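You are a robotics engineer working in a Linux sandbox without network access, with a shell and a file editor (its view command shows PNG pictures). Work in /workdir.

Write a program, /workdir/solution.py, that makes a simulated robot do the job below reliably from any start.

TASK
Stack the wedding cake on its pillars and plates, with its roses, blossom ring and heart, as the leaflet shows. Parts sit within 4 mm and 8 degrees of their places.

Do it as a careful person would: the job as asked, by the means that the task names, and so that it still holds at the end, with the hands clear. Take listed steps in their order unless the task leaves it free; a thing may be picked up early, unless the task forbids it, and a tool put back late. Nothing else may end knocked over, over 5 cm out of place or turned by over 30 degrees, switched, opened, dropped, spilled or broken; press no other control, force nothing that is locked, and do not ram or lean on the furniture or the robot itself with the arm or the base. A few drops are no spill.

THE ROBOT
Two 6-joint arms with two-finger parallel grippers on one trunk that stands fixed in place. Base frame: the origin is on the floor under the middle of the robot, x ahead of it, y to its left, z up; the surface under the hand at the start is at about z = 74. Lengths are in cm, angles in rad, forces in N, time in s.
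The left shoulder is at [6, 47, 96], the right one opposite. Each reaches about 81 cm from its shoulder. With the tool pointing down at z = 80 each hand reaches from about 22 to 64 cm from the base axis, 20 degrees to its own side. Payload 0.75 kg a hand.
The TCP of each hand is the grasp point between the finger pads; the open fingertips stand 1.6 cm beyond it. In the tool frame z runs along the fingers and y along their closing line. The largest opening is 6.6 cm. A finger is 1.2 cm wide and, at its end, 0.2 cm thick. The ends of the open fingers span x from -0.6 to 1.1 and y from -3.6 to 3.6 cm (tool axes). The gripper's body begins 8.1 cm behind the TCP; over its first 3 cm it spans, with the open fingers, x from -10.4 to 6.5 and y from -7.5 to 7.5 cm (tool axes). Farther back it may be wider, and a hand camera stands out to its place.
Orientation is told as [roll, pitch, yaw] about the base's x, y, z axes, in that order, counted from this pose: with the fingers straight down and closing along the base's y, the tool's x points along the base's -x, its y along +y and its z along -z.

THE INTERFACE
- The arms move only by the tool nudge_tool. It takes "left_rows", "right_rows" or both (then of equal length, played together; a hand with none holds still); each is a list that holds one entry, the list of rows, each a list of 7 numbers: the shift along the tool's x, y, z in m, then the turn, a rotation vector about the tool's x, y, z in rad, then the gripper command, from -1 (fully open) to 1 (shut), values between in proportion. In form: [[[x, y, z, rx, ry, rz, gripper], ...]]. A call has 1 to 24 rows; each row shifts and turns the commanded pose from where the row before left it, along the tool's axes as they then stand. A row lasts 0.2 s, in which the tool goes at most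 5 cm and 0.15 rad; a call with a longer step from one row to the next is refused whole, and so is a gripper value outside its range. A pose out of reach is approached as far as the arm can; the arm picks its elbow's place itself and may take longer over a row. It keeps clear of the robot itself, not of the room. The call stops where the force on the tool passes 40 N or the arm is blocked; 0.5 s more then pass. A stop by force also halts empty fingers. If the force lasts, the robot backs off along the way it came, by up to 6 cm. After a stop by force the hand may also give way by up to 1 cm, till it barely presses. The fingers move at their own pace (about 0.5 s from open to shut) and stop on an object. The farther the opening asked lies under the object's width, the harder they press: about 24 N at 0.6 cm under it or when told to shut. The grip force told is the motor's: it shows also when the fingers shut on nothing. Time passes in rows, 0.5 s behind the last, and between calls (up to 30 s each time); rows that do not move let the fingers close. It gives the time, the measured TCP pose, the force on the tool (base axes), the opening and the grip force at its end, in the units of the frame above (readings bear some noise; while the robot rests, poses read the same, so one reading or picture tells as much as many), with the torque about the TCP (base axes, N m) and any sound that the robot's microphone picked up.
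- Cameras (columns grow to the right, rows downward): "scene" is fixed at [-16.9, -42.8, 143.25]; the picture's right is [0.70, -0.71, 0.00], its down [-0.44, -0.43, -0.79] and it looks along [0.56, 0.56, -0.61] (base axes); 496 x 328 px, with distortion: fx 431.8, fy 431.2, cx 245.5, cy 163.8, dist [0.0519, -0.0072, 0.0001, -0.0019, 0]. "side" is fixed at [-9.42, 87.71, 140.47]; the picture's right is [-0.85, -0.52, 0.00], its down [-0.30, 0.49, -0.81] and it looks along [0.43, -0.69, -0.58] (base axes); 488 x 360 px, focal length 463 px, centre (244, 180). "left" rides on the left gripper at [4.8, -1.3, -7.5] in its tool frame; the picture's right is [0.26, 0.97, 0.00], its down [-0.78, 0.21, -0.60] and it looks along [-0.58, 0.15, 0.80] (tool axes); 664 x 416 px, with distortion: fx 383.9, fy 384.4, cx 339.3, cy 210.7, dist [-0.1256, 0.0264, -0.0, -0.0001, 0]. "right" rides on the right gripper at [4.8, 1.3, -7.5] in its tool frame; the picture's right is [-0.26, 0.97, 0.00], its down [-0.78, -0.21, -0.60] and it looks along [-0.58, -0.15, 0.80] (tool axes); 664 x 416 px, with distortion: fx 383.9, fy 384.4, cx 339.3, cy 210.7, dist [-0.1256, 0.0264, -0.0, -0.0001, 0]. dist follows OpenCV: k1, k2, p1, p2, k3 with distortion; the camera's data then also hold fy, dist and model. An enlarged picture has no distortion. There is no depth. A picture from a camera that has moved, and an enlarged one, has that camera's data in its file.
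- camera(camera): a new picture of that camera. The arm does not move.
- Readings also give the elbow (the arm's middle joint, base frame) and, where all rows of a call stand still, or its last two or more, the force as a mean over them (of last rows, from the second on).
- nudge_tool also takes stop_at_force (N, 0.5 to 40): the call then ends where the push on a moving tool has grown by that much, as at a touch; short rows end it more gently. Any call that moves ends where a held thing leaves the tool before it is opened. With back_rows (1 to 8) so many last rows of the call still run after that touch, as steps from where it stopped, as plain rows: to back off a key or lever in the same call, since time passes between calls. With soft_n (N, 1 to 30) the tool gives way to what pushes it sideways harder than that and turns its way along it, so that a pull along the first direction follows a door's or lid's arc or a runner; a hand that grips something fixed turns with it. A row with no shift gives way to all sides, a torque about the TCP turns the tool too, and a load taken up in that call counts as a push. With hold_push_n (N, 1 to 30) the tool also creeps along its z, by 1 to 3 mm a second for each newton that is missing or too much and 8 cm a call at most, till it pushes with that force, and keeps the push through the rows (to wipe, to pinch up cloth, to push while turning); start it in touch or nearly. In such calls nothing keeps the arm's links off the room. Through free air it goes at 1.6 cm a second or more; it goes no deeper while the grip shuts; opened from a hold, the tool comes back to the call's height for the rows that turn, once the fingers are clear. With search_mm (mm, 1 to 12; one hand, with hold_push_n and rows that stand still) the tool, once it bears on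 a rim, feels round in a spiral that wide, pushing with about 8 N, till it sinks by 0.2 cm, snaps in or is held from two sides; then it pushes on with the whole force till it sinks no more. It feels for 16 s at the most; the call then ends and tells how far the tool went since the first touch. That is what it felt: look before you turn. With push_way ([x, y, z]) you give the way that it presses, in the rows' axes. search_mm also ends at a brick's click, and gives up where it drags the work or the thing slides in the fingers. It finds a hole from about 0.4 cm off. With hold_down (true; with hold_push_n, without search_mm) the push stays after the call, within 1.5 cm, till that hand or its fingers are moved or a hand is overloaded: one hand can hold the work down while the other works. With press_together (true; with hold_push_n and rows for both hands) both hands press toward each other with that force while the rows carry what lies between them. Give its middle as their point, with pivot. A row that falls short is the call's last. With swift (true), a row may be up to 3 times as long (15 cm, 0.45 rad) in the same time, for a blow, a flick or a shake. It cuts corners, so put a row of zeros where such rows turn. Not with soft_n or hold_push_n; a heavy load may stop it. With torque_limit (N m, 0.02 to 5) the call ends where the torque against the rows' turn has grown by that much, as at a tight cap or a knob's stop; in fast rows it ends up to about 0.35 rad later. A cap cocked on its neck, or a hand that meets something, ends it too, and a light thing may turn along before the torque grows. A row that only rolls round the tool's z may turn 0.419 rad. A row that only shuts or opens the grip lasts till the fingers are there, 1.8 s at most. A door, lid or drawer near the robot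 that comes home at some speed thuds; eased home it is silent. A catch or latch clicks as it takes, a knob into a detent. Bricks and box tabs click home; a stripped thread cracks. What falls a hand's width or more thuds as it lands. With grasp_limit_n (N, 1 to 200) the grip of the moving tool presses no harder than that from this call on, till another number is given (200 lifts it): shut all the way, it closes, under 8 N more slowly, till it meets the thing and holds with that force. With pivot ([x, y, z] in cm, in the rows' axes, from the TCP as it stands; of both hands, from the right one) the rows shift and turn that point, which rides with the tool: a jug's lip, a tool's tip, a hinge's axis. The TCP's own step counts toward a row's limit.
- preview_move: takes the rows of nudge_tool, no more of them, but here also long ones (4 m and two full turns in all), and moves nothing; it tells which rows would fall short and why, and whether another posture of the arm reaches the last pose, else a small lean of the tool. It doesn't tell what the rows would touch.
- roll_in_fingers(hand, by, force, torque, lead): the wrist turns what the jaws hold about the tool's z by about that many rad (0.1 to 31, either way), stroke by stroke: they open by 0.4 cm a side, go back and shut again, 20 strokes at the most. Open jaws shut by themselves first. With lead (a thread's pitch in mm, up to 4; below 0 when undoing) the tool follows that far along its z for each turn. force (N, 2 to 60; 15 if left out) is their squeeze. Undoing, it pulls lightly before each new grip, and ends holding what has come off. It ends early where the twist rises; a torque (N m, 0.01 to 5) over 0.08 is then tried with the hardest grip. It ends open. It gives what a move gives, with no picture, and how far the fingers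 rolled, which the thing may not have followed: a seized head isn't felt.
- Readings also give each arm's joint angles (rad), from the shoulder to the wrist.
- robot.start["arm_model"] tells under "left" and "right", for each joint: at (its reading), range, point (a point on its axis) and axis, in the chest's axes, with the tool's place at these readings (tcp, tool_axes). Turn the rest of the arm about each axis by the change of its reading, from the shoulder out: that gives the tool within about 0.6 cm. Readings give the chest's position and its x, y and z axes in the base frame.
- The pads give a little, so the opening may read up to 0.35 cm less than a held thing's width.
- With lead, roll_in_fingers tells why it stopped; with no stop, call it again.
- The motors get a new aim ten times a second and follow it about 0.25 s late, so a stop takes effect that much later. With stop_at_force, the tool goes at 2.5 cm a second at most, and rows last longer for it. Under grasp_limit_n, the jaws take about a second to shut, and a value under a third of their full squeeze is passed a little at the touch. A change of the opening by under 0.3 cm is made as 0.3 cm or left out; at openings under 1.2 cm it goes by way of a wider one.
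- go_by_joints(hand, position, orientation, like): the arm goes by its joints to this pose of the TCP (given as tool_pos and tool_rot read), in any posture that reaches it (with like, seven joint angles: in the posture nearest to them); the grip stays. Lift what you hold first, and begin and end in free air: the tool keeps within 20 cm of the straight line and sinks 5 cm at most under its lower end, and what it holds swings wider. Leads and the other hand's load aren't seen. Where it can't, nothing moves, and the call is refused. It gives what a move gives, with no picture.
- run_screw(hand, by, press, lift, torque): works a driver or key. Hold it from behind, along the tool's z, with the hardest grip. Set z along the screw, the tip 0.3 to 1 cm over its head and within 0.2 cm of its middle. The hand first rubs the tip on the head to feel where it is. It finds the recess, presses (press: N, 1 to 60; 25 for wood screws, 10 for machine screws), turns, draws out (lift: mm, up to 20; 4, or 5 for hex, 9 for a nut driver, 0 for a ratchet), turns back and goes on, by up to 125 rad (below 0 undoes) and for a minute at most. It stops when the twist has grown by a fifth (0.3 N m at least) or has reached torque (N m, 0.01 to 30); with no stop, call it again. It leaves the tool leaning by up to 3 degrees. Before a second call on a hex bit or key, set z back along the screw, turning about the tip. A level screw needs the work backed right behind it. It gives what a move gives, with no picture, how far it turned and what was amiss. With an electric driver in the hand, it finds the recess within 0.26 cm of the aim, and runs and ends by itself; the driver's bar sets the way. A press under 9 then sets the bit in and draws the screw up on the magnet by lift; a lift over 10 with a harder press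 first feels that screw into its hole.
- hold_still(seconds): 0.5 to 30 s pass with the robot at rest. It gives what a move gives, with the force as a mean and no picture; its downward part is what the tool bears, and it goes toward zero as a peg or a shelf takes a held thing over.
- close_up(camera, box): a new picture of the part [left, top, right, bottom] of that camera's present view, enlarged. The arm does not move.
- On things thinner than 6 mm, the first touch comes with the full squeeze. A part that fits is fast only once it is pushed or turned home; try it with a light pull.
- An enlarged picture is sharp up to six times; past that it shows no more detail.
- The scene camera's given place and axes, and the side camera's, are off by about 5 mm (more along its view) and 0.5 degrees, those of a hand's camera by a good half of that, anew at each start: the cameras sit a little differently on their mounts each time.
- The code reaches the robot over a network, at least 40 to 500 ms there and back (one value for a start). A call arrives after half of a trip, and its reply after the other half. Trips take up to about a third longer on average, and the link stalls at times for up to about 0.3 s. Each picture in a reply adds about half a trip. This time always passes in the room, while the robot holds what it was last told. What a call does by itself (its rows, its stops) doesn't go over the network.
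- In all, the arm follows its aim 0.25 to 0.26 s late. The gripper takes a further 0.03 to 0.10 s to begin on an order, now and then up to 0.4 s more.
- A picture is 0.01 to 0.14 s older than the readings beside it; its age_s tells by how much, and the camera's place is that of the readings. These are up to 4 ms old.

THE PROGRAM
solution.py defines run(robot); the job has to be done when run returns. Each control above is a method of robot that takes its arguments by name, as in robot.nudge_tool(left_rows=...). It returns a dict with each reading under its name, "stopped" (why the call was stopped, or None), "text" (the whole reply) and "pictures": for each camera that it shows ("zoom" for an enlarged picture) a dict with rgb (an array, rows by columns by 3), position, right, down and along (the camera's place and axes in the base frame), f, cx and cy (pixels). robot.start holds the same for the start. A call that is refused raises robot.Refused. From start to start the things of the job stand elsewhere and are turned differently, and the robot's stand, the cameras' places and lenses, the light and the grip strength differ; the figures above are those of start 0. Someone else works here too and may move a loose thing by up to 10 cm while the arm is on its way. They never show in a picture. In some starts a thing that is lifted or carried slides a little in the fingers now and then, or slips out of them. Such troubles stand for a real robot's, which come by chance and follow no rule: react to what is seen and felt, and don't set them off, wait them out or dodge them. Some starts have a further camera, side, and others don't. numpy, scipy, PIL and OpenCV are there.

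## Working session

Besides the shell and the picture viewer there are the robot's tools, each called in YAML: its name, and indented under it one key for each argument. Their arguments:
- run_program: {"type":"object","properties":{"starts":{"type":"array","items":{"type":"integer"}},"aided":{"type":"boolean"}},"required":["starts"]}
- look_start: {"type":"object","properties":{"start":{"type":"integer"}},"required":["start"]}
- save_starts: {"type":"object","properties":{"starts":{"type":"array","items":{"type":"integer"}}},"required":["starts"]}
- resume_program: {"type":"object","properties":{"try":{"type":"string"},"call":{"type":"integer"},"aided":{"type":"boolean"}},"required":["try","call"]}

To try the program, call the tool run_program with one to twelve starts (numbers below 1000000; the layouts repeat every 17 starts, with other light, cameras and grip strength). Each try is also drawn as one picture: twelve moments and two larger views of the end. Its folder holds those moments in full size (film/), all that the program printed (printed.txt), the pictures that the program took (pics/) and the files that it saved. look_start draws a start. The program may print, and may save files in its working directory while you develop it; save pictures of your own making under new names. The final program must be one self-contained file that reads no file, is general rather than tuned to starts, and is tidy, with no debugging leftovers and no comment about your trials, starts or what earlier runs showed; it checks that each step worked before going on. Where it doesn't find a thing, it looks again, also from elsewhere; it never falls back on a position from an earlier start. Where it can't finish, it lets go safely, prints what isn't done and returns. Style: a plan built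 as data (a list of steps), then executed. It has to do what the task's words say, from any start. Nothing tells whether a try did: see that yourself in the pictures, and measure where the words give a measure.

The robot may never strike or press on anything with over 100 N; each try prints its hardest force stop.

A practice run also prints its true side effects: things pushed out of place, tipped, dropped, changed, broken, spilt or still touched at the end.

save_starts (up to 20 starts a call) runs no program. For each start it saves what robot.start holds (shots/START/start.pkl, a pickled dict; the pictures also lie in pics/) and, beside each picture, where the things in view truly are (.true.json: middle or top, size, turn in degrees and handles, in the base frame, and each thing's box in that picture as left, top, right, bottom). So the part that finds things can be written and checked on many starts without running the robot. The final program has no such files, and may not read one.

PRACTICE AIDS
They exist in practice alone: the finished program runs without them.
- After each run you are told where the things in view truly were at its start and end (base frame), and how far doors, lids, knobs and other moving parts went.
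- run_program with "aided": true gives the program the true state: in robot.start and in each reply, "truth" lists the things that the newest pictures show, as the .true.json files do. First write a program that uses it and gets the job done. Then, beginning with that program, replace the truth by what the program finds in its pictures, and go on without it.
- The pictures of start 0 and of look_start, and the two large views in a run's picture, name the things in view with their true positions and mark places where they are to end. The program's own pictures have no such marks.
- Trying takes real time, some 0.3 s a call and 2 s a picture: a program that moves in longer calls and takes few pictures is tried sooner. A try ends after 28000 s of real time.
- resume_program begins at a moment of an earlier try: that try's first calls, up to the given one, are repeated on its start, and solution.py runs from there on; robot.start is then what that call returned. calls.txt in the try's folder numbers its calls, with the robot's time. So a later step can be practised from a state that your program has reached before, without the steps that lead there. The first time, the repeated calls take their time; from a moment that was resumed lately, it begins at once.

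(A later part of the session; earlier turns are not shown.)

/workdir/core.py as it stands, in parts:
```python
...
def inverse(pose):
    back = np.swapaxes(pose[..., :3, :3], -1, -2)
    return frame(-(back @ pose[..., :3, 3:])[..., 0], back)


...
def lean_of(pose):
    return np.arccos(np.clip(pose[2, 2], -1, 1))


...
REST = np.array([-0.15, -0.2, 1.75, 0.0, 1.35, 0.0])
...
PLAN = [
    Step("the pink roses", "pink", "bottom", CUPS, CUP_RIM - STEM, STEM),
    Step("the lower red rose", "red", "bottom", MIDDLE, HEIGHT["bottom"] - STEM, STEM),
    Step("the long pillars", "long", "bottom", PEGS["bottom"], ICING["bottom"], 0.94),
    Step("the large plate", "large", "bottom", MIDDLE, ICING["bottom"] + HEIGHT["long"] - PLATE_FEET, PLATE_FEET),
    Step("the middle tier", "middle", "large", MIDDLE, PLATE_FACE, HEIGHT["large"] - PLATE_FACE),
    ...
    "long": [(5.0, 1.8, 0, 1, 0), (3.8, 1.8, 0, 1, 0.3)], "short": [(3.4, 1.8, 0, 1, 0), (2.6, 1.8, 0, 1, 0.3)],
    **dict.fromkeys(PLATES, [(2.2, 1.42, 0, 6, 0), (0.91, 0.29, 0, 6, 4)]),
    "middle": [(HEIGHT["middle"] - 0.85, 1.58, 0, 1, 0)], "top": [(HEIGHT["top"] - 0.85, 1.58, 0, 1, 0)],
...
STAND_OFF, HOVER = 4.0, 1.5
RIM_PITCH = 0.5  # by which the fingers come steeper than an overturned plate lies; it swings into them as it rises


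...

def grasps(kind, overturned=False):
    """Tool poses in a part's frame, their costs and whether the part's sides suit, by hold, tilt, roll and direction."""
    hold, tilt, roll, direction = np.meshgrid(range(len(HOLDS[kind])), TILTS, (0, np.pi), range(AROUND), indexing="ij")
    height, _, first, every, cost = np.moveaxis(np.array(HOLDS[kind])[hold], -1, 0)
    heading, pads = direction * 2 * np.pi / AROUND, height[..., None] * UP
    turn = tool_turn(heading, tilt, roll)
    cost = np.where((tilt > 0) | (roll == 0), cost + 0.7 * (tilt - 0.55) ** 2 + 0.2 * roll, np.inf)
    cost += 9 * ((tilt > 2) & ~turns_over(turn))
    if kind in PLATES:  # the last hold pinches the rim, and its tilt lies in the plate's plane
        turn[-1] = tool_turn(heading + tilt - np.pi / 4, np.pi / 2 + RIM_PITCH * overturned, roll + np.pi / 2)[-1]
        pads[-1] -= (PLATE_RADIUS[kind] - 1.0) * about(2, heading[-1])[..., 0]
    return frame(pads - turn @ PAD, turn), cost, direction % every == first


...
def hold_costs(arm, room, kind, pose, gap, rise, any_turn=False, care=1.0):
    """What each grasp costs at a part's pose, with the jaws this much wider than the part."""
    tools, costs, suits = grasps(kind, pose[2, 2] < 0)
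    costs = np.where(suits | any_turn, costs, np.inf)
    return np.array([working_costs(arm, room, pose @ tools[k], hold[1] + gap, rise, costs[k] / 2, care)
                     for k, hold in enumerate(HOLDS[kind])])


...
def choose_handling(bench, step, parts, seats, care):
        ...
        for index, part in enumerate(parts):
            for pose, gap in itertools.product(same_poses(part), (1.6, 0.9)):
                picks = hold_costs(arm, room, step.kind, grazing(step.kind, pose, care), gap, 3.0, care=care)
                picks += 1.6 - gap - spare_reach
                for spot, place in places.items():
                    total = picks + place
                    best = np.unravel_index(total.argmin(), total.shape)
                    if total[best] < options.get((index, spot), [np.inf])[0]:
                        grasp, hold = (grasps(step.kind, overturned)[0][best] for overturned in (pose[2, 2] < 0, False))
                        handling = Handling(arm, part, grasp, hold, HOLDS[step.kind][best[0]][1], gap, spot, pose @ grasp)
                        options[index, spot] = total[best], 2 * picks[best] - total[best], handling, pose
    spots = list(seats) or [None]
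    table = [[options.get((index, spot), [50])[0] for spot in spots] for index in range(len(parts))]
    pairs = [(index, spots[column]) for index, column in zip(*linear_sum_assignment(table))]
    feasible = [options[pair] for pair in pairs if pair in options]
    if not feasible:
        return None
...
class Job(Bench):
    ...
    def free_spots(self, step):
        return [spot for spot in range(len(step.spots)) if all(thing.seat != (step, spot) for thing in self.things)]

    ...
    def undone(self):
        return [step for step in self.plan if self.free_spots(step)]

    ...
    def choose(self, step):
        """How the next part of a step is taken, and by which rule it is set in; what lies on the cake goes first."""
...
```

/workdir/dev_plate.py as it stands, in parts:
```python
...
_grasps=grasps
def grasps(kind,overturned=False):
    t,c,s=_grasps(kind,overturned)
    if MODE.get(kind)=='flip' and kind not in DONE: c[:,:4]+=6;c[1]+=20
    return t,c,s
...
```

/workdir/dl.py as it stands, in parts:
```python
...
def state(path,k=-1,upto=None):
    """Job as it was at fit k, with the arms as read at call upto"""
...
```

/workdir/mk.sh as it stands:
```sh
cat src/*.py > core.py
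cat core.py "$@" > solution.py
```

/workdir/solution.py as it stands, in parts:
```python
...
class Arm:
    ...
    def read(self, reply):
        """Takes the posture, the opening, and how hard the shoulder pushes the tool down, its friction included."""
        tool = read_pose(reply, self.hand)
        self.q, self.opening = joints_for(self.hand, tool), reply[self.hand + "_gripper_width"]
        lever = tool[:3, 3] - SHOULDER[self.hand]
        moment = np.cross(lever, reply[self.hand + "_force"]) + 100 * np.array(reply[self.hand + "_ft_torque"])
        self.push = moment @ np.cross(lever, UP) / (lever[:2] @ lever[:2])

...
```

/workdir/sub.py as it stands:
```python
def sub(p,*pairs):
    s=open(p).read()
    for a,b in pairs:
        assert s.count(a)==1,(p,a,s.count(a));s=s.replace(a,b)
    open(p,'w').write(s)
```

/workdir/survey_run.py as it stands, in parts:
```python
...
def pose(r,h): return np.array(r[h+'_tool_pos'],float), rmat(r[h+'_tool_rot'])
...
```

```bash
cd /workdir; cp -r src /tmp/src_035; cat > /tmp/e.py <<'EOF'
from sub import sub
sub('src/i_grasp.py',
('(0.91, 0.29, 0, 6, 4)]','(0.91, 0.29, 0, 2, 4)]'),
('''RIM_PITCH = 0.5  # by which the fingers come steeper than an overturned plate lies; it swings into them as it rises
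''',''),
('''def grasps(kind, overturned=False):''','''def rim_pitch(pose, care):
    """By how much the fingers come steeper than an overturned plate lies; it swings into them as it rises."""
    return (0.9 - 0.4 * care) * (pose[2, 2] < 0)


def grasps(kind, pitch=0.0):'''),
('np.pi / 2 + RIM_PITCH * overturned,','np.pi / 2 + pitch,'),
('grasps(kind, pose[2, 2] < 0)\n','grasps(kind, rim_pitch(pose, care))\n'),
('(grasps(step.kind, overturned)[0][best] for overturned in (pose[2, 2] < 0, False))','(grasps(step.kind, pitch)[0][best] for pitch in (rim_pitch(pose, care), 0.0))'),
)
EOF
PYTHONPATH=$PYTHONPATH:. python /tmp/e.py; sh mk.sh dev_job.py; cat > t106.py <<'EOF'
from dl import *
import core,re
for path,call in (('035_start1088',843),('035_start1095',869)):
    path='runs/'+path;k=max(int(m.group(2)) for l in open(path+'/notes.txt') if (m:=re.match(r'(\d+) +fit#(\d+)',l)) and int(m.group(1))<=call)
    J=state(path,k,call)
    for a in J.arms.values(): a.q=REST;a.opening=6.6;a.held=None
    for t in J.things:
        if t.kind=='long' and not t.seat: t.seat=(PLAN[2],J.free_spots(PLAN[2])[0])
    step=J.undone()[0];t0=time.time()
    h,w=J.choose(step);print(path,h.arm.hand,h.spot,h.width,lean_of(inverse(h.hold)@h.grasp),time.time()-t0)
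EOF
python t106.py; sed -i 's/def grasps(kind,overturned=False):/def grasps(kind,overturned=0.0):/' dev_plate.py
```

```text
runs/035_start1088 right None 0.29 0.4999999999999999 0.38292574882507324
Traceback (most recent call last):
  File "/workdir/t106.py", line 10, in <module>
    h,w=J.choose(step);print(path,h.arm.hand,h.spot,h.width,lean_of(inverse(h.hold)@h.grasp),time.time()-t0)
        ~~~~~~~~^^^^^^
  File "/workdir/core.py", line 2366, in choose
    raise Trouble(f"no hand can take a part for {step.name}")
core.Trouble: no hand can take a part for the small plate
```

```bash
cd /workdir; cp /tmp/src_035/i_grasp.py src/i_grasp.py; sed -i 's/(0.91, 0.29, 0, 6, 4)\]/(0.91, 0.29, 0, 2, 4)]/' src/i_grasp.py; diff -r src /tmp/src_035; sed -i 's/def grasps(kind,overturned=0.0):/def grasps(kind,overturned=False):/' dev_plate.py; sh mk.sh dev_job.py; python -c "import ast;ast.parse(open('solution.py').read())"
```

```text
diff -r src/i_grasp.py /tmp/src_035/i_grasp.py
44c44
<     **dict.fromkeys(PLATES, [(2.2, 1.42, 0, 6, 0), (0.91, 0.29, 0, 2, 4)]),
---
>     **dict.fromkeys(PLATES, [(2.2, 1.42, 0, 6, 0), (0.91, 0.29, 0, 6, 4)]),
```

run_program:
  starts: [1096,1097,1098,1099,1100,1101,1102,1103,1104,1105,1106,1107]

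```text
start 1096: the program ran to its end; ended at 4120 s after 1467 calls; force stops 0; side effects: none; picture: runs/036_start1096/film.png
truly, at the start (base frame, cm): bottom cake tier middle [43.0, 0.0, 78.1], turned -90.0 degrees; pink sugar rose middle [38.8, 18.3, 76.4], turned -88.0 degrees; pink sugar rose middle [40.3, -16.2, 76.4], turned -87.0 degrees; pink sugar rose middle [38.7, 23.5, 76.4], turned -88.0 degrees; pink sugar rose middle [40.6, -21.4, 76.4], turned -87.0 degrees; red sugar rose middle [33.2, 18.1, 76.6], turned -88.0 degrees; long pillar middle [49.0, 18.7, 77.9], turned -88.0 degrees; long pillar middle [50.2, -14.0, 77.9], turned 12.0 degrees; long pillar middle [48.8, 23.9, 77.9], turned -88.0 degrees; long pillar middle [50.8, -20.8, 77.9], turned -87.0 degrees; large separator plate middle [38.8, -32.1, 76.5], turned -87.0 degrees; middle cake tier middle [52.2, 39.9, 78.0], turned -84.0 degrees; red sugar rose middle [34.7, -16.5, 76.6], turned -87.0 degrees; short pillar middle [45.4, 19.4, 77.1], turned -109.0 degrees; short pillar middle [44.1, -14.9, 77.1], turned 64.0 degrees; short pillar middle [57.1, 11.4, 76.3], turned 168.0 degrees
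truly, at the end (base frame, cm): bottom cake tier middle [43.0, 0.0, 78.1], turned -90.0 degrees; pink sugar rose middle [35.8, 0.0, 82.1], turned -106.0 degrees; pink sugar rose middle [50.2, 0.0, 82.1], turned -42.0 degrees; pink sugar rose middle [43.0, 7.2, 82.1], turned -123.0 degrees; pink sugar rose middle [43.1, -7.2, 82.1], turned -27.0 degrees; red sugar rose middle [43.0, 0.0, 82.9], turned -30.0 degrees; long pillar middle [46.7, 3.7, 83.6], turned -102.0 degrees; long pillar middle [46.7, -3.7, 83.6], turned 28.0 degrees; long pillar middle [39.3, -3.8, 83.6], turned -118.0 degrees; long pillar middle [39.3, 3.6, 83.6], turned -27.0 degrees; large separator plate middle [43.1, 0.0, 87.7], turned -90.0 degrees; middle cake tier middle [43.1, 0.0, 90.3], turned -179.0 degrees; red sugar rose middle [43.1, 0.0, 94.1], turned -99.0 degrees; short pillar middle [40.4, 2.7, 94.0], turned -130.0 degrees; short pillar middle [40.4, -2.8, 94.0], turned 78.0 degrees; short pillar middle [57.1, 11.4, 76.3], turned 168.0 degrees
TROUBLE 147 not all parts were found
TROUBLE 847 a part for the short pillars was not found
TROUBLE 1066 a part for the short pillars was not found
TROUBLE 1280 a part for the short pillars was not found
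Stopped, as a part for the short pillars was not found. Not done: the short pillars, the small plate, the top tier, the blossom ring, the heart
stacked 15 2750 s cpu 695 MB 384 pics 539

start 1097: the program ran to its end; ended at 1606 s after 737 calls; force stops 0; side effects: none; picture: runs/036_start1097/film.png
truly, at the start (base frame, cm): bottom cake tier middle [38.0, 15.0, 78.1], turned -90.0 degrees; pink sugar rose middle [35.6, 31.3, 76.4], turned -90.0 degrees; pink sugar rose middle [35.4, -1.3, 76.4], turned -89.0 degrees; pink sugar rose middle [35.6, 36.5, 76.4], turned -90.0 degrees; pink sugar rose middle [35.5, -6.5, 76.4], turned -89.0 degrees; red sugar rose middle [30.0, 31.3, 76.6], turned -90.0 degrees; long pillar middle [51.5, 31.0, 77.1], turned 55.0 degrees; long pillar middle [49.7, -0.3, 77.9], turned -173.0 degrees; long pillar middle [45.8, 36.5, 77.9], turned -90.0 degrees; long pillar middle [45.7, -6.4, 77.9], turned -89.0 degrees; large separator plate middle [33.2, -17.2, 76.5], turned -89.0 degrees; middle cake tier middle [47.8, 53.1, 78.0], turned 118.0 degrees; red sugar rose middle [29.8, -1.4, 76.6], turned -89.0 degrees; short pillar middle [41.8, 26.6, 75.6], turned 179.0 degrees; short pillar middle [40.6, -1.3, 77.1], turned -89.0 degrees; short pillar middle [40.8, 36.5, 77.1], turned -90.0 degrees
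truly, at the end (base frame, cm): bottom cake tier middle [38.0, 15.0, 78.1], turned -90.0 degrees; pink sugar rose middle [45.2, 15.0, 82.1], turned -121.0 degrees; pink sugar rose middle [30.8, 15.0, 82.1], turned -60.0 degrees; pink sugar rose middle [38.0, 22.2, 82.1], turned -108.0 degrees; pink sugar rose middle [38.0, 7.8, 82.1], turned -105.0 degrees; red sugar rose middle [38.1, 14.9, 94.1], turned -109.0 degrees; long pillar middle [34.3, 18.7, 83.6], turned 29.0 degrees; long pillar middle [41.7, 11.3, 83.6], turned -145.0 degrees; long pillar middle [41.7, 18.7, 83.6], turned -105.0 degrees; long pillar middle [34.3, 11.3, 83.6], turned -43.0 degrees; large separator plate middle [38.0, 15.0, 87.7], turned -89.0 degrees; middle cake tier middle [38.1, 14.9, 90.3], turned 91.0 degrees; red sugar rose middle [38.1, 15.0, 82.9], turned -103.0 degrees; short pillar middle [35.3, 17.7, 94.0], turned 109.0 degrees; short pillar middle [35.4, 12.2, 94.0], turned -89.0 degrees; short pillar middle [40.7, 17.6, 94.0], turned -105.0 degrees
stacked 20 1357 s cpu 116 MB 395 pics 238

start 1098: the program ran to its end; ended at 1889 s after 874 calls; force stops 0; side effects: none; picture: runs/036_start1098/film.png
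truly, at the start (base frame, cm): bottom cake tier middle [40.6, 5.2, 78.1], turned -86.0 degrees; pink sugar rose middle [35.0, 22.4, 76.4], turned -90.0 degrees; pink sugar rose middle [35.6, -11.3, 76.4], turned -90.0 degrees; pink sugar rose middle [35.0, 27.6, 76.4], turned -90.0 degrees; pink sugar rose middle [33.3, -16.0, 75.8], turned 50.0 degrees; red sugar rose middle [40.2, 23.6, 76.6], turned -112.0 degrees; long pillar middle [45.2, 22.5, 77.9], turned -90.0 degrees; long pillar middle [45.8, -11.3, 77.9], turned -90.0 degrees; long pillar middle [45.2, 27.7, 77.9], turned -90.0 degrees; long pillar middle [45.8, -16.5, 77.9], turned -90.0 degrees; large separator plate middle [33.2, -27.1, 76.5], turned -90.0 degrees; middle cake tier middle [51.4, 43.9, 77.8], turned 138.0 degrees; red sugar rose middle [30.0, -11.3, 76.6], turned -90.0 degrees; short pillar middle [39.1, 34.1, 77.1], turned 111.0 degrees; short pillar middle [50.0, -10.8, 77.1], turned 54.0 degrees; short pillar middle [38.7, 40.3, 77.1], turned -150.0 degrees
truly, at the end (base frame, cm): bottom cake tier middle [34.6, 3.4, 78.1], turned -86.0 degrees; pink sugar rose middle [27.4, 2.9, 82.1], turned -120.0 degrees; pink sugar rose middle [41.8, 3.9, 82.1], turned -82.0 degrees; pink sugar rose middle [34.2, 10.6, 82.1], turned -120.0 degrees; pink sugar rose middle [35.1, -3.7, 82.1], turned -39.0 degrees; red sugar rose middle [34.8, 3.5, 94.1], turned -143.0 degrees; long pillar middle [30.7, 6.9, 83.6], turned -91.0 degrees; long pillar middle [31.2, -0.5, 83.6], turned -60.0 degrees; long pillar middle [38.1, 7.4, 83.6], turned -89.0 degrees; long pillar middle [38.6, 0.0, 83.6], turned -60.0 degrees; large separator plate middle [34.7, 3.4, 87.7], turned 4.0 degrees; middle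 cake tier middle [34.8, 3.5, 90.3], turned 93.0 degrees; red sugar rose middle [34.6, 3.5, 82.9], turned -61.0 degrees; short pillar middle [31.9, 6.1, 94.0], turned 152.0 degrees; short pillar middle [37.3, 6.4, 94.0], turned 43.0 degrees; short pillar middle [37.7, 1.0, 94.0], turned -89.0 degrees
RESURVEY the bottom tier has been moved
stacked 20 1424 s cpu 127 MB 275 pics 276

start 1099: the program ran to its end; ended at 1769 s after 839 calls; force stops 0; side effects: none; picture: runs/036_start1099/film.png
truly, at the start (base frame, cm): bottom cake tier middle [46.4, 5.6, 78.1], turned -92.0 degrees; pink sugar rose middle [46.2, 22.2, 76.4], turned -61.0 degrees; pink sugar rose middle [45.6, -11.3, 76.4], turned -90.0 degrees; pink sugar rose middle [44.9, 27.6, 76.4], turned -91.0 degrees; pink sugar rose middle [45.6, -16.5, 76.4], turned -90.0 degrees; red sugar rose middle [39.2, 22.5, 76.6], turned -91.0 degrees; long pillar middle [56.2, 23.0, 77.9], turned 165.0 degrees; long pillar middle [60.3, -10.1, 77.9], turned 106.0 degrees; long pillar middle [55.1, 27.3, 77.9], turned -91.0 degrees; long pillar middle [57.1, -13.6, 77.9], turned -104.0 degrees; large separator plate middle [43.2, -27.1, 76.5], turned -90.0 degrees; middle cake tier middle [59.6, 42.0, 78.0], turned 147.0 degrees; red sugar rose middle [40.0, -11.3, 76.6], turned -90.0 degrees; short pillar middle [51.0, 30.3, 77.1], turned -19.0 degrees; short pillar middle [50.8, -11.3, 77.1], turned -90.0 degrees; short pillar middle [61.7, 19.4, 76.3], turned 176.0 degrees
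truly, at the end (base frame, cm): bottom cake tier middle [46.4, 5.6, 78.1], turned -92.0 degrees; pink sugar rose middle [53.6, 5.3, 82.1], turned -87.0 degrees; pink sugar rose middle [39.2, 5.8, 82.1], turned -60.0 degrees; pink sugar rose middle [46.7, 12.8, 82.1], turned -151.0 degrees; pink sugar rose middle [46.2, -1.6, 82.1], turned -89.0 degrees; red sugar rose middle [46.2, 5.6, 94.1], turned -120.0 degrees; long pillar middle [42.8, 9.4, 83.6], turned 135.0 degrees; long pillar middle [49.9, 1.7, 83.6], turned 121.0 degrees; long pillar middle [50.2, 9.1, 83.6], turned -105.0 degrees; long pillar middle [42.6, 2.0, 83.6], turned -73.0 degrees; large separator plate middle [46.3, 5.5, 87.7], turned 178.0 degrees; middle cake tier middle [46.3, 5.5, 90.3], turned 89.0 degrees; red sugar rose middle [46.4, 5.5, 82.9], turned 4.0 degrees; short pillar middle [49.0, 8.1, 94.0], turned -13.0 degrees; short pillar middle [43.5, 2.8, 94.0], turned -61.0 degrees; short pillar middle [43.6, 8.3, 94.0], turned 143.0 degrees
TROUBLE 385 a part (large) is not where it should be
TROUBLE 674 a part (small) is not where it should be
stacked 20 1496 s cpu 143 MB 293 pics 263

start 1100: the program ran to its end; ended at 1706 s after 777 calls; force stops 0; side effects: none; picture: runs/036_start1100/film.png
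truly, at the start (base frame, cm): bottom cake tier middle [33.0, 20.0, 78.1], turned -90.0 degrees; pink sugar rose middle [33.3, 36.2, 76.4], turned 155.0 degrees; pink sugar rose middle [30.6, 3.7, 76.4], turned -90.0 degrees; pink sugar rose middle [28.7, 41.3, 76.4], turned -87.0 degrees; pink sugar rose middle [30.6, -1.5, 76.4], turned -90.0 degrees; red sugar rose middle [23.4, 35.9, 76.6], turned -87.0 degrees; long pillar middle [39.2, 36.6, 77.9], turned -87.0 degrees; long pillar middle [42.6, 5.5, 77.9], turned 61.0 degrees; long pillar middle [38.9, 41.8, 77.9], turned -87.0 degrees; long pillar middle [40.8, -1.5, 77.9], turned -90.0 degrees; large separator plate middle [28.2, -12.1, 76.5], turned -90.0 degrees; middle cake tier middle [41.0, 60.9, 77.9], turned -70.0 degrees; red sugar rose middle [25.0, 3.7, 76.6], turned -90.0 degrees; short pillar middle [46.7, 34.2, 74.9], turned -122.0 degrees; short pillar middle [38.2, 4.5, 77.1], turned 129.0 degrees; short pillar middle [33.9, 41.6, 77.1], turned -87.0 degrees
truly, at the end (base frame, cm): bottom cake tier middle [33.0, 20.0, 78.1], turned -90.0 degrees; pink sugar rose middle [33.0, 12.8, 82.1], turned 108.0 degrees; pink sugar rose middle [40.2, 20.0, 82.1], turned -44.0 degrees; pink sugar rose middle [25.9, 20.0, 82.1], turned -116.0 degrees; pink sugar rose middle [33.0, 27.1, 82.1], turned -30.0 degrees; red sugar rose middle [33.1, 20.1, 94.1], turned -88.0 degrees; long pillar middle [36.7, 23.7, 83.6], turned -87.0 degrees; long pillar middle [29.3, 16.2, 83.6], turned 32.0 degrees; long pillar middle [29.3, 23.7, 83.6], turned -87.0 degrees; long pillar middle [36.7, 16.3, 83.6], turned -89.0 degrees; large separator plate middle [33.0, 20.0, 87.7], turned -90.0 degrees; middle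 cake tier middle [33.1, 20.1, 90.3], turned -89.0 degrees; red sugar rose middle [33.0, 20.0, 82.9], turned -105.0 degrees; short pillar middle [30.4, 17.4, 94.0], turned -33.0 degrees; short pillar middle [35.8, 22.9, 94.0], turned 176.0 degrees; short pillar middle [30.3, 22.8, 94.0], turned -58.0 degrees
TROUBLE 677 a part (top) is not where it should be
stacked 20 1386 s cpu 121 MB 342 pics 242

start 1101: the program ran to its end; ended at 1710 s after 789 calls; force stops 0; side effects: none; picture: runs/036_start1101/film.png
truly, at the start (base frame, cm): bottom cake tier middle [38.0, 5.0, 78.1], turned -90.0 degrees; pink sugar rose middle [40.8, 22.5, 76.4], turned 138.0 degrees; pink sugar rose middle [35.6, -11.3, 76.4], turned -90.0 degrees; pink sugar rose middle [34.6, 26.5, 76.4], turned -91.0 degrees; pink sugar rose middle [35.6, -16.5, 76.4], turned -90.0 degrees; red sugar rose middle [28.9, 21.4, 76.6], turned -91.0 degrees; long pillar middle [43.4, 29.2, 77.9], turned -173.0 degrees; long pillar middle [53.6, -11.6, 74.9], turned -89.0 degrees; long pillar middle [44.9, 33.0, 77.9], turned 4.0 degrees; long pillar middle [45.0, -17.7, 77.9], turned 73.0 degrees; large separator plate middle [33.2, -27.1, 76.5], turned -90.0 degrees; middle cake tier middle [46.4, 43.7, 78.0], turned -57.0 degrees; red sugar rose middle [30.0, -11.3, 76.6], turned -90.0 degrees; short pillar middle [48.6, 19.5, 77.1], turned 72.0 degrees; short pillar middle [40.8, -11.3, 77.1], turned -90.0 degrees; short pillar middle [39.6, 29.3, 77.1], turned 91.0 degrees
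truly, at the end (base frame, cm): bottom cake tier middle [38.0, 5.0, 78.1], turned -90.0 degrees; pink sugar rose middle [38.0, 12.2, 82.1], turned 123.0 degrees; pink sugar rose middle [30.8, 5.0, 82.1], turned -44.0 degrees; pink sugar rose middle [45.2, 5.0, 82.1], turned -113.0 degrees; pink sugar rose middle [38.0, -2.2, 82.1], turned -67.0 degrees; red sugar rose middle [38.1, 5.0, 94.1], turned -61.0 degrees; long pillar middle [41.7, 1.3, 83.6], turned -143.0 degrees; long pillar middle [34.3, 1.3, 83.6], turned -104.0 degrees; long pillar middle [41.8, 8.7, 83.6], turned 3.0 degrees; long pillar middle [34.3, 8.7, 83.6], turned 163.0 degrees; large separator plate middle [38.0, 5.0, 87.7], turned 0.0 degrees; middle cake tier middle [38.1, 5.1, 90.3], turned -89.0 degrees; red sugar rose middle [38.0, 5.0, 82.9], turned -105.0 degrees; short pillar middle [40.8, 7.8, 94.0], turned 59.0 degrees; short pillar middle [35.4, 2.3, 94.0], turned -75.0 degrees; short pillar middle [35.4, 7.8, 94.0], turned 61.0 degrees
stacked 20 1449 s cpu 132 MB 332 pics 254

start 1102: the program ran to its end; ended at 1746 s after 784 calls; force stops 0; side effects: none; picture: runs/036_start1102/film.png
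truly, at the start (base frame, cm): bottom cake tier middle [44.1, 9.9, 78.1], turned -89.0 degrees; pink sugar rose middle [39.2, 27.1, 76.4], turned -92.0 degrees; pink sugar rose middle [41.8, -5.0, 76.4], turned 108.0 degrees; pink sugar rose middle [39.4, 32.3, 76.4], turned -92.0 degrees; pink sugar rose middle [40.6, -11.5, 76.4], turned -90.0 degrees; red sugar rose middle [33.6, 27.3, 76.6], turned -92.0 degrees; long pillar middle [49.4, 26.8, 77.9], turned -92.0 degrees; long pillar middle [52.7, -4.0, 77.9], turned 173.0 degrees; long pillar middle [48.5, 30.3, 77.9], turned -144.0 degrees; long pillar middle [49.8, -10.0, 77.9], turned 176.0 degrees; large separator plate middle [38.2, -22.1, 76.5], turned -90.0 degrees; middle cake tier middle [53.1, 45.7, 78.0], turned -82.0 degrees; red sugar rose middle [35.0, -6.3, 76.6], turned -90.0 degrees; short pillar middle [44.4, 26.9, 77.1], turned -92.0 degrees; short pillar middle [45.8, -6.3, 77.1], turned -90.0 degrees; short pillar middle [53.5, 24.4, 77.1], turned -172.0 degrees
truly, at the end (base frame, cm): bottom cake tier middle [44.1, 9.9, 78.1], turned -89.0 degrees; pink sugar rose middle [51.3, 10.1, 82.1], turned -105.0 degrees; pink sugar rose middle [44.3, 2.7, 82.1], turned 125.0 degrees; pink sugar rose middle [44.0, 17.1, 82.1], turned -107.0 degrees; pink sugar rose middle [36.9, 9.7, 82.1], turned -44.0 degrees; red sugar rose middle [44.2, 10.1, 94.1], turned -124.0 degrees; long pillar middle [40.4, 13.6, 83.6], turned -92.0 degrees; long pillar middle [40.6, 6.1, 83.6], turned -169.0 degrees; long pillar middle [47.8, 13.7, 83.6], turned 174.0 degrees; long pillar middle [47.9, 6.3, 83.6], turned -150.0 degrees; large separator plate middle [44.2, 10.0, 87.7], turned -89.0 degrees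; middle cake tier middle [44.3, 10.0, 90.3], turned 2.0 degrees; red sugar rose middle [44.2, 9.9, 82.9], turned -119.0 degrees; short pillar middle [41.5, 12.6, 94.0], turned -32.0 degrees; short pillar middle [41.6, 7.2, 94.0], turned -123.0 degrees; short pillar middle [46.9, 12.8, 94.0], turned 22.0 degrees
TROUBLE 565 a part (short) is not where it should be
stacked 20 1394 s cpu 128 MB 274 pics 249

start 1103: the program ran to its end; ended at 1725 s after 749 calls; force stops 0; side effects: none; picture: runs/036_start1103/film.png
truly, at the start (base frame, cm): bottom cake tier middle [34.8, 4.9, 78.1], turned -90.0 degrees; pink sugar rose middle [30.6, 21.3, 76.4], turned -90.0 degrees; pink sugar rose middle [30.5, -11.1, 76.4], turned -90.0 degrees; pink sugar rose middle [30.6, 26.5, 76.4], turned -90.0 degrees; pink sugar rose middle [30.5, -16.3, 76.4], turned -90.0 degrees; red sugar rose middle [36.0, 24.1, 76.6], turned 100.0 degrees; long pillar middle [38.9, 21.7, 77.9], turned -98.0 degrees; long pillar middle [41.3, -9.1, 77.9], turned -76.0 degrees; long pillar middle [40.8, 26.5, 77.9], turned -90.0 degrees; long pillar middle [42.0, -13.7, 77.9], turned -109.0 degrees; large separator plate middle [28.1, -26.9, 76.5], turned -90.0 degrees; middle cake tier middle [48.4, 40.1, 77.7], turned 109.0 degrees; red sugar rose middle [24.9, -11.1, 76.6], turned -90.0 degrees; short pillar middle [35.8, 21.3, 77.1], turned -90.0 degrees; short pillar middle [37.0, -10.3, 77.1], turned -78.0 degrees; short pillar middle [47.5, 19.9, 76.0], turned 120.0 degrees
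truly, at the end (base frame, cm): bottom cake tier middle [34.8, 4.9, 78.1], turned -90.0 degrees; pink sugar rose middle [34.8, 12.0, 82.1], turned -92.0 degrees; pink sugar rose middle [27.6, 4.8, 82.1], turned -45.0 degrees; pink sugar rose middle [41.9, 4.9, 82.1], turned -120.0 degrees; pink sugar rose middle [34.8, -2.3, 82.1], turned -75.0 degrees; red sugar rose middle [34.8, 4.8, 94.1], turned 101.0 degrees; long pillar middle [38.6, 1.2, 83.6], turned -68.0 degrees; long pillar middle [31.1, 8.5, 83.6], turned -45.0 degrees; long pillar middle [38.5, 8.6, 83.6], turned -89.0 degrees; long pillar middle [31.1, 1.1, 83.6], turned -109.0 degrees; large separator plate middle [34.8, 4.8, 87.7], turned -180.0 degrees; middle cake tier middle [34.8, 4.7, 90.3], turned 91.0 degrees; red sugar rose middle [34.8, 4.9, 82.9], turned -105.0 degrees; short pillar middle [37.5, 2.0, 94.0], turned 1.0 degrees; short pillar middle [37.5, 7.5, 94.0], turned -110.0 degrees; short pillar middle [32.1, 7.4, 94.0], turned 149.0 degrees
stacked 20 1396 s cpu 125 MB 285 pics 243

start 1104: the program ran to its end; ended at 1938 s after 771 calls; force stops 0; side effects: none; picture: runs/036_start1104/film.png
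truly, at the start (base frame, cm): bottom cake tier middle [38.7, 9.0, 78.1], turned -90.0 degrees; pink sugar rose middle [35.6, 26.3, 76.4], turned -90.0 degrees; pink sugar rose middle [35.8, -6.4, 76.4], turned -91.0 degrees; pink sugar rose middle [35.7, 34.1, 76.4], turned 104.0 degrees; pink sugar rose middle [34.0, -9.8, 75.8], turned -103.0 degrees; red sugar rose middle [30.0, 26.3, 76.6], turned -90.0 degrees; long pillar middle [45.8, 26.3, 77.9], turned -90.0 degrees; long pillar middle [46.0, -6.5, 77.9], turned -91.0 degrees; long pillar middle [45.8, 31.5, 77.9], turned -90.0 degrees; long pillar middle [46.0, -11.7, 77.9], turned -91.0 degrees; large separator plate middle [33.2, -22.1, 76.5], turned -91.0 degrees; middle cake tier middle [47.3, 47.5, 78.0], turned -57.0 degrees; red sugar rose middle [30.2, -6.3, 76.6], turned -91.0 degrees; short pillar middle [39.8, 28.4, 77.1], turned -95.0 degrees; short pillar middle [41.0, -6.4, 77.1], turned -91.0 degrees; short pillar middle [40.8, 31.5, 77.1], turned -90.0 degrees
truly, at the end (base frame, cm): bottom cake tier middle [38.7, 9.0, 78.1], turned -90.0 degrees; pink sugar rose middle [45.9, 9.1, 82.1], turned -121.0 degrees; pink sugar rose middle [31.5, 9.0, 82.1], turned -64.0 degrees; pink sugar rose middle [38.6, 16.3, 82.1], turned 105.0 degrees; pink sugar rose middle [38.7, 1.8, 82.1], turned 31.0 degrees; red sugar rose middle [38.7, 9.1, 94.1], turned -104.0 degrees; long pillar middle [42.4, 12.8, 83.6], turned -103.0 degrees; long pillar middle [34.9, 5.3, 83.6], turned -71.0 degrees; long pillar middle [35.0, 12.7, 83.6], turned -92.0 degrees; long pillar middle [42.4, 5.4, 83.6], turned -63.0 degrees; large separator plate middle [38.7, 9.1, 87.7], turned -90.0 degrees; middle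 cake tier middle [38.7, 9.1, 90.3], turned -179.0 degrees; red sugar rose middle [38.7, 9.1, 82.9], turned -16.0 degrees; short pillar middle [36.0, 11.8, 94.0], turned -79.0 degrees; short pillar middle [41.5, 6.5, 94.0], turned -92.0 degrees; short pillar middle [41.4, 11.9, 94.0], turned -91.0 degrees
TROUBLE 81 the right arm cannot bring the part to its place
TROUBLE 87 a part (pink) is not where it should be
stacked 20 1517 s cpu 134 MB 281 pics 247

start 1105: the program ran to its end; ended at 1586 s after 786 calls; force stops 0; side effects: none; picture: runs/036_start1105/film.png
truly, at the start (base frame, cm): bottom cake tier middle [37.1, 14.5, 78.1], turned -87.0 degrees; pink sugar rose middle [35.8, 31.8, 76.4], turned -88.0 degrees; pink sugar rose middle [35.6, -1.3, 76.4], turned -90.0 degrees; pink sugar rose middle [35.6, 37.0, 76.4], turned -88.0 degrees; pink sugar rose middle [35.6, -6.5, 76.4], turned -90.0 degrees; red sugar rose middle [30.2, 31.5, 76.6], turned -88.0 degrees; long pillar middle [46.0, 32.1, 77.9], turned -88.0 degrees; long pillar middle [48.4, -0.2, 77.9], turned 175.0 degrees; long pillar middle [46.3, 40.7, 77.9], turned 49.0 degrees; long pillar middle [47.2, -8.6, 77.9], turned 80.0 degrees; large separator plate middle [33.2, -17.1, 76.5], turned -90.0 degrees; middle cake tier middle [47.0, 53.5, 78.0], turned -52.0 degrees; red sugar rose middle [30.0, -1.3, 76.6], turned -90.0 degrees; short pillar middle [41.0, 32.0, 77.1], turned -88.0 degrees; short pillar middle [40.8, -1.3, 77.1], turned -90.0 degrees; short pillar middle [40.8, 37.2, 77.1], turned -88.0 degrees
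truly, at the end (base frame, cm): bottom cake tier middle [37.1, 14.5, 78.1], turned -87.0 degrees; pink sugar rose middle [44.3, 14.9, 82.1], turned -101.0 degrees; pink sugar rose middle [36.8, 21.7, 82.1], turned -46.0 degrees; pink sugar rose middle [29.9, 14.2, 82.1], turned -133.0 degrees; pink sugar rose middle [37.5, 7.3, 82.1], turned -59.0 degrees; red sugar rose middle [37.1, 14.7, 94.1], turned -103.0 degrees; long pillar middle [40.6, 18.4, 83.6], turned -103.0 degrees; long pillar middle [41.0, 11.0, 83.6], turned -154.0 degrees; long pillar middle [33.3, 18.1, 83.6], turned 3.0 degrees; long pillar middle [33.6, 10.7, 83.6], turned 93.0 degrees; large separator plate middle [37.2, 14.6, 87.7], turned -87.0 degrees; middle cake tier middle [37.1, 14.6, 90.3], turned -87.0 degrees; red sugar rose middle [37.1, 14.5, 82.9], turned -121.0 degrees; short pillar middle [39.7, 17.5, 94.0], turned -102.0 degrees; short pillar middle [40.0, 12.1, 94.0], turned -104.0 degrees; short pillar middle [34.3, 17.2, 94.0], turned -113.0 degrees
TROUBLE 687 a part (ring) is not where it should be
stacked 20 1294 s cpu 122 MB 283 pics 252

start 1106: the program ran to its end; ended at 1921 s after 848 calls; force stops 0; side effects: none; picture: runs/036_start1106/film.png
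truly, at the start (base frame, cm): bottom cake tier middle [38.0, 15.0, 78.1], turned -90.0 degrees; pink sugar rose middle [34.1, 32.8, 76.4], turned -91.0 degrees; pink sugar rose middle [35.6, -1.3, 76.4], turned -90.0 degrees; pink sugar rose middle [34.1, 38.0, 76.4], turned -91.0 degrees; pink sugar rose middle [35.6, -6.5, 76.4], turned -90.0 degrees; red sugar rose middle [28.5, 32.9, 76.6], turned -91.0 degrees; long pillar middle [44.3, 32.7, 77.9], turned -91.0 degrees; long pillar middle [47.7, 0.7, 77.9], turned -125.0 degrees; long pillar middle [44.3, 37.9, 77.9], turned -91.0 degrees; long pillar middle [45.8, -6.5, 77.9], turned -90.0 degrees; large separator plate middle [33.2, -17.1, 76.5], turned -90.0 degrees; middle cake tier middle [44.7, 54.1, 78.0], turned -1.0 degrees; red sugar rose middle [30.0, -1.3, 76.6], turned -90.0 degrees; short pillar middle [39.3, 32.8, 77.1], turned -91.0 degrees; short pillar middle [53.4, 0.9, 74.9], turned -80.0 degrees; short pillar middle [39.3, 38.0, 77.1], turned -91.0 degrees
truly, at the end (base frame, cm): bottom cake tier middle [38.0, 15.0, 78.1], turned -90.0 degrees; pink sugar rose middle [45.2, 15.0, 82.1], turned -121.0 degrees; pink sugar rose middle [38.0, 22.2, 82.1], turned -44.0 degrees; pink sugar rose middle [30.8, 15.0, 82.1], turned -136.0 degrees; pink sugar rose middle [38.0, 7.8, 82.1], turned -31.0 degrees; red sugar rose middle [38.1, 15.0, 94.1], turned -136.0 degrees; long pillar middle [34.4, 18.7, 83.6], turned -90.0 degrees; long pillar middle [41.7, 18.7, 83.6], turned -94.0 degrees; long pillar middle [41.7, 11.3, 83.6], turned -104.0 degrees; long pillar middle [34.3, 11.3, 83.6], turned -48.0 degrees; large separator plate middle [38.0, 15.0, 87.7], turned -90.0 degrees;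 middle cake tier middle [38.1, 15.0, 90.3], turned -90.0 degrees; red sugar rose middle [38.0, 15.0, 82.9], turned -120.0 degrees; short pillar middle [40.8, 12.3, 94.0], turned -45.0 degrees; short pillar middle [35.4, 12.3, 94.0], turned 175.0 degrees; short pillar middle [35.4, 17.7, 94.0], turned -45.0 degrees
TROUBLE 736 a part (heart) is not where it should be
TROUBLE 790 a part (heart) is not where it should be
stacked 20 1521 s cpu 134 MB 328 pics 273

start 1107: the program ran to its end; ended at 1775 s after 778 calls; force stops 0; side effects: none; picture: runs/036_start1107/film.png
truly, at the start (base frame, cm): bottom cake tier middle [36.7, 5.1, 78.1], turned -91.0 degrees; pink sugar rose middle [52.0, 21.5, 75.0], turned 179.0 degrees; pink sugar rose middle [35.6, -11.3, 76.4], turned -90.0 degrees; pink sugar rose middle [35.8, 26.8, 76.4], turned -90.0 degrees; pink sugar rose middle [35.6, -16.5, 76.4], turned -90.0 degrees; red sugar rose middle [30.2, 21.5, 76.6], turned -90.0 degrees; long pillar middle [46.0, 21.6, 77.9], turned -90.0 degrees; long pillar middle [44.5, -10.6, 77.9], turned 173.0 degrees; long pillar middle [46.0, 26.8, 77.9], turned -90.0 degrees; long pillar middle [45.3, -14.5, 77.9], turned -97.0 degrees; large separator plate middle [33.2, -27.1, 76.5], turned -90.0 degrees; middle cake tier middle [46.2, 38.1, 78.0], turned 168.0 degrees; red sugar rose middle [30.0, -11.3, 76.6], turned -90.0 degrees; short pillar middle [41.0, 21.6, 77.1], turned -90.0 degrees; short pillar middle [40.8, -11.3, 77.1], turned -90.0 degrees; short pillar middle [41.0, 25.3, 77.1], turned -117.0 degrees
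truly, at the end (base frame, cm): bottom cake tier middle [36.7, 5.1, 78.1], turned -91.0 degrees; pink sugar rose middle [36.8, 12.4, 82.1], turned -169.0 degrees; pink sugar rose middle [29.5, 5.3, 82.1], turned -61.0 degrees; pink sugar rose middle [43.9, 4.9, 82.1], turned -117.0 degrees; pink sugar rose middle [36.6, -2.0, 82.1], turned -73.0 degrees; red sugar rose middle [36.6, 5.3, 94.1], turned -61.0 degrees; long pillar middle [40.4, 8.8, 83.6], turned -120.0 degrees; long pillar middle [33.0, 8.9, 83.6], turned -144.0 degrees; long pillar middle [32.9, 1.5, 83.6], turned -90.0 degrees; long pillar middle [40.4, 1.4, 83.6], turned -75.0 degrees; large separator plate middle [36.7, 5.2, 87.7], turned -91.0 degrees; middle cake tier middle [36.6, 5.2, 90.3], turned 89.0 degrees; red sugar rose middle [36.7, 5.1, 82.9], turned -16.0 degrees; short pillar middle [34.0, 7.9, 94.0], turned -77.0 degrees; short pillar middle [39.4, 2.5, 94.0], turned -4.0 degrees; short pillar middle [39.4, 7.9, 94.0], turned -89.0 degrees
stacked 20 1446 s cpu 116 MB 326 pics 245
```

```bash
cd /workdir; grep -n -E "PICK|TROUBLE|FOUND|INSPECT|INJECT|SET DOWN|ON CAKE|SURVEY|STOP|AFAR|EVERY" runs/036_start1096/notes.txt | cut -c1-240; ls runs/036_start1096 runs/036_start1096/film
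```

```text
1:147 SURVEY missing ['short'] [43.05 -0.15 74.01] -0.4159284932649159 edge 28.59429397908282
2:147 TROUBLE not all parts were found []
3:150 EVERYWHERE
6:252 AFAR
9:332 INSPECT
10:332 FOUND [('short', array([45.58, 19.3 , 74.92]), 0), ('long', array([49.06, 23.71, 74.86]), 0)] missing ['short']
11:332 PICK pink right [ 40.07 -16.2   74.86] lean 0 tilt 30  spot 0 gap 1.6
35:366 PICK pink left [38.83 23.47 74.8 ] lean 0 tilt 30  spot 1 gap 1.6
59:400 PICK pink left [39.01 18.31 74.76] lean 0 tilt 30  spot 2 gap 1.6
81:432 PICK pink right [ 40.38 -21.47  74.91] lean 0 tilt 30  spot 3 gap 1.6
108:472 PICK red left [33.45 18.13 74.85] lean 0 tilt 30  spot 0 gap 1.6
132:505 PICK long right [ 50.67 -21.02  74.85] lean 1 tilt 30  spot 1 gap 1.6
156:546 PICK long right [ 50.22 -14.28  74.83] lean 0 tilt 30  spot 3 gap 1.6
177:578 PICK long left [49.26 18.52 74.92] lean 0 tilt 30  spot 0 gap 1.6
198:608 PICK long left [49.06 23.71 74.86] lean 0 tilt 30  spot 2 gap 1.6
219:639 PICK large right [ 38.55 -32.35  74.87] lean 0 tilt 30  spot 0 gap 1.6
242:676 PICK middle left [52.63 39.79 74.8 ] lean 0 tilt 30  spot 0 gap 1.6
269:715 PICK red right [ 34.59 -16.58  74.85] lean 0 tilt 30  spot 0 gap 1.6
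296:757 PICK short right [ 45.7  -21.48  74.9 ] lean 1 tilt 30  spot 0 gap 1.6
317:788 PICK short right [ 44.01 -15.19  74.88] lean 1 tilt 30  spot 3 gap 1.6
338:817 PICK short left [45.58 19.3  74.92] lean 0 tilt 30  spot 2 gap 1.6
359:847 TROUBLE a part for the short pillars was not found ['execute', 'advance', 'choose']
360:851 EVERYWHERE
363:948 ON CAKE
365:969 AFAR
368:1047 INSPECT
378:1066 FOUND [('ring', array([32.06, 24.4 , 74.8 ]), 1), ('heart', array([ 34.88, -21.88,  74.91]), 1)] missing ['short']
379:1066 TROUBLE a part for the short pillars was not found ['execute', 'advance', 'choose']
380:1068 EVERYWHERE
383:1139 ON CAKE
385:1156 AFAR
388:1262 INSPECT
398:1280 FOUND [('ring', array([32.04, 24.34, 74.85]), 3), ('heart', array([ 34.94, -21.84,  74.92]), 1)] missing ['short']
399:1280 TROUBLE a part for the short pillars was not found ['execute', 'advance', 'choose']
400:1282 EVERYWHERE
403:1346 ON CAKE
405:1363 AFAR
408:1447 INSPECT
418:1466 FOUND [('heart', array([ 34.92, -21.85,  74.91]), 1), ('ring', array([32.  , 24.35, 74.82]), 3)] missing ['short']
runs/036_start1096:
calls.txt
film
film.png
log.pkl.gz
notes.txt
pics
printed.txt
solution.py
survey.pkl

runs/036_start1096/film:
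00_0s.png
01_81s.png
02_151s.png
03_340s.png
04_734s.png
05_1010s.png
06_1382s.png
07_1708s.png
08_2354s.png
09_3219s.png
10_3574s.png
11_4120s.png
```

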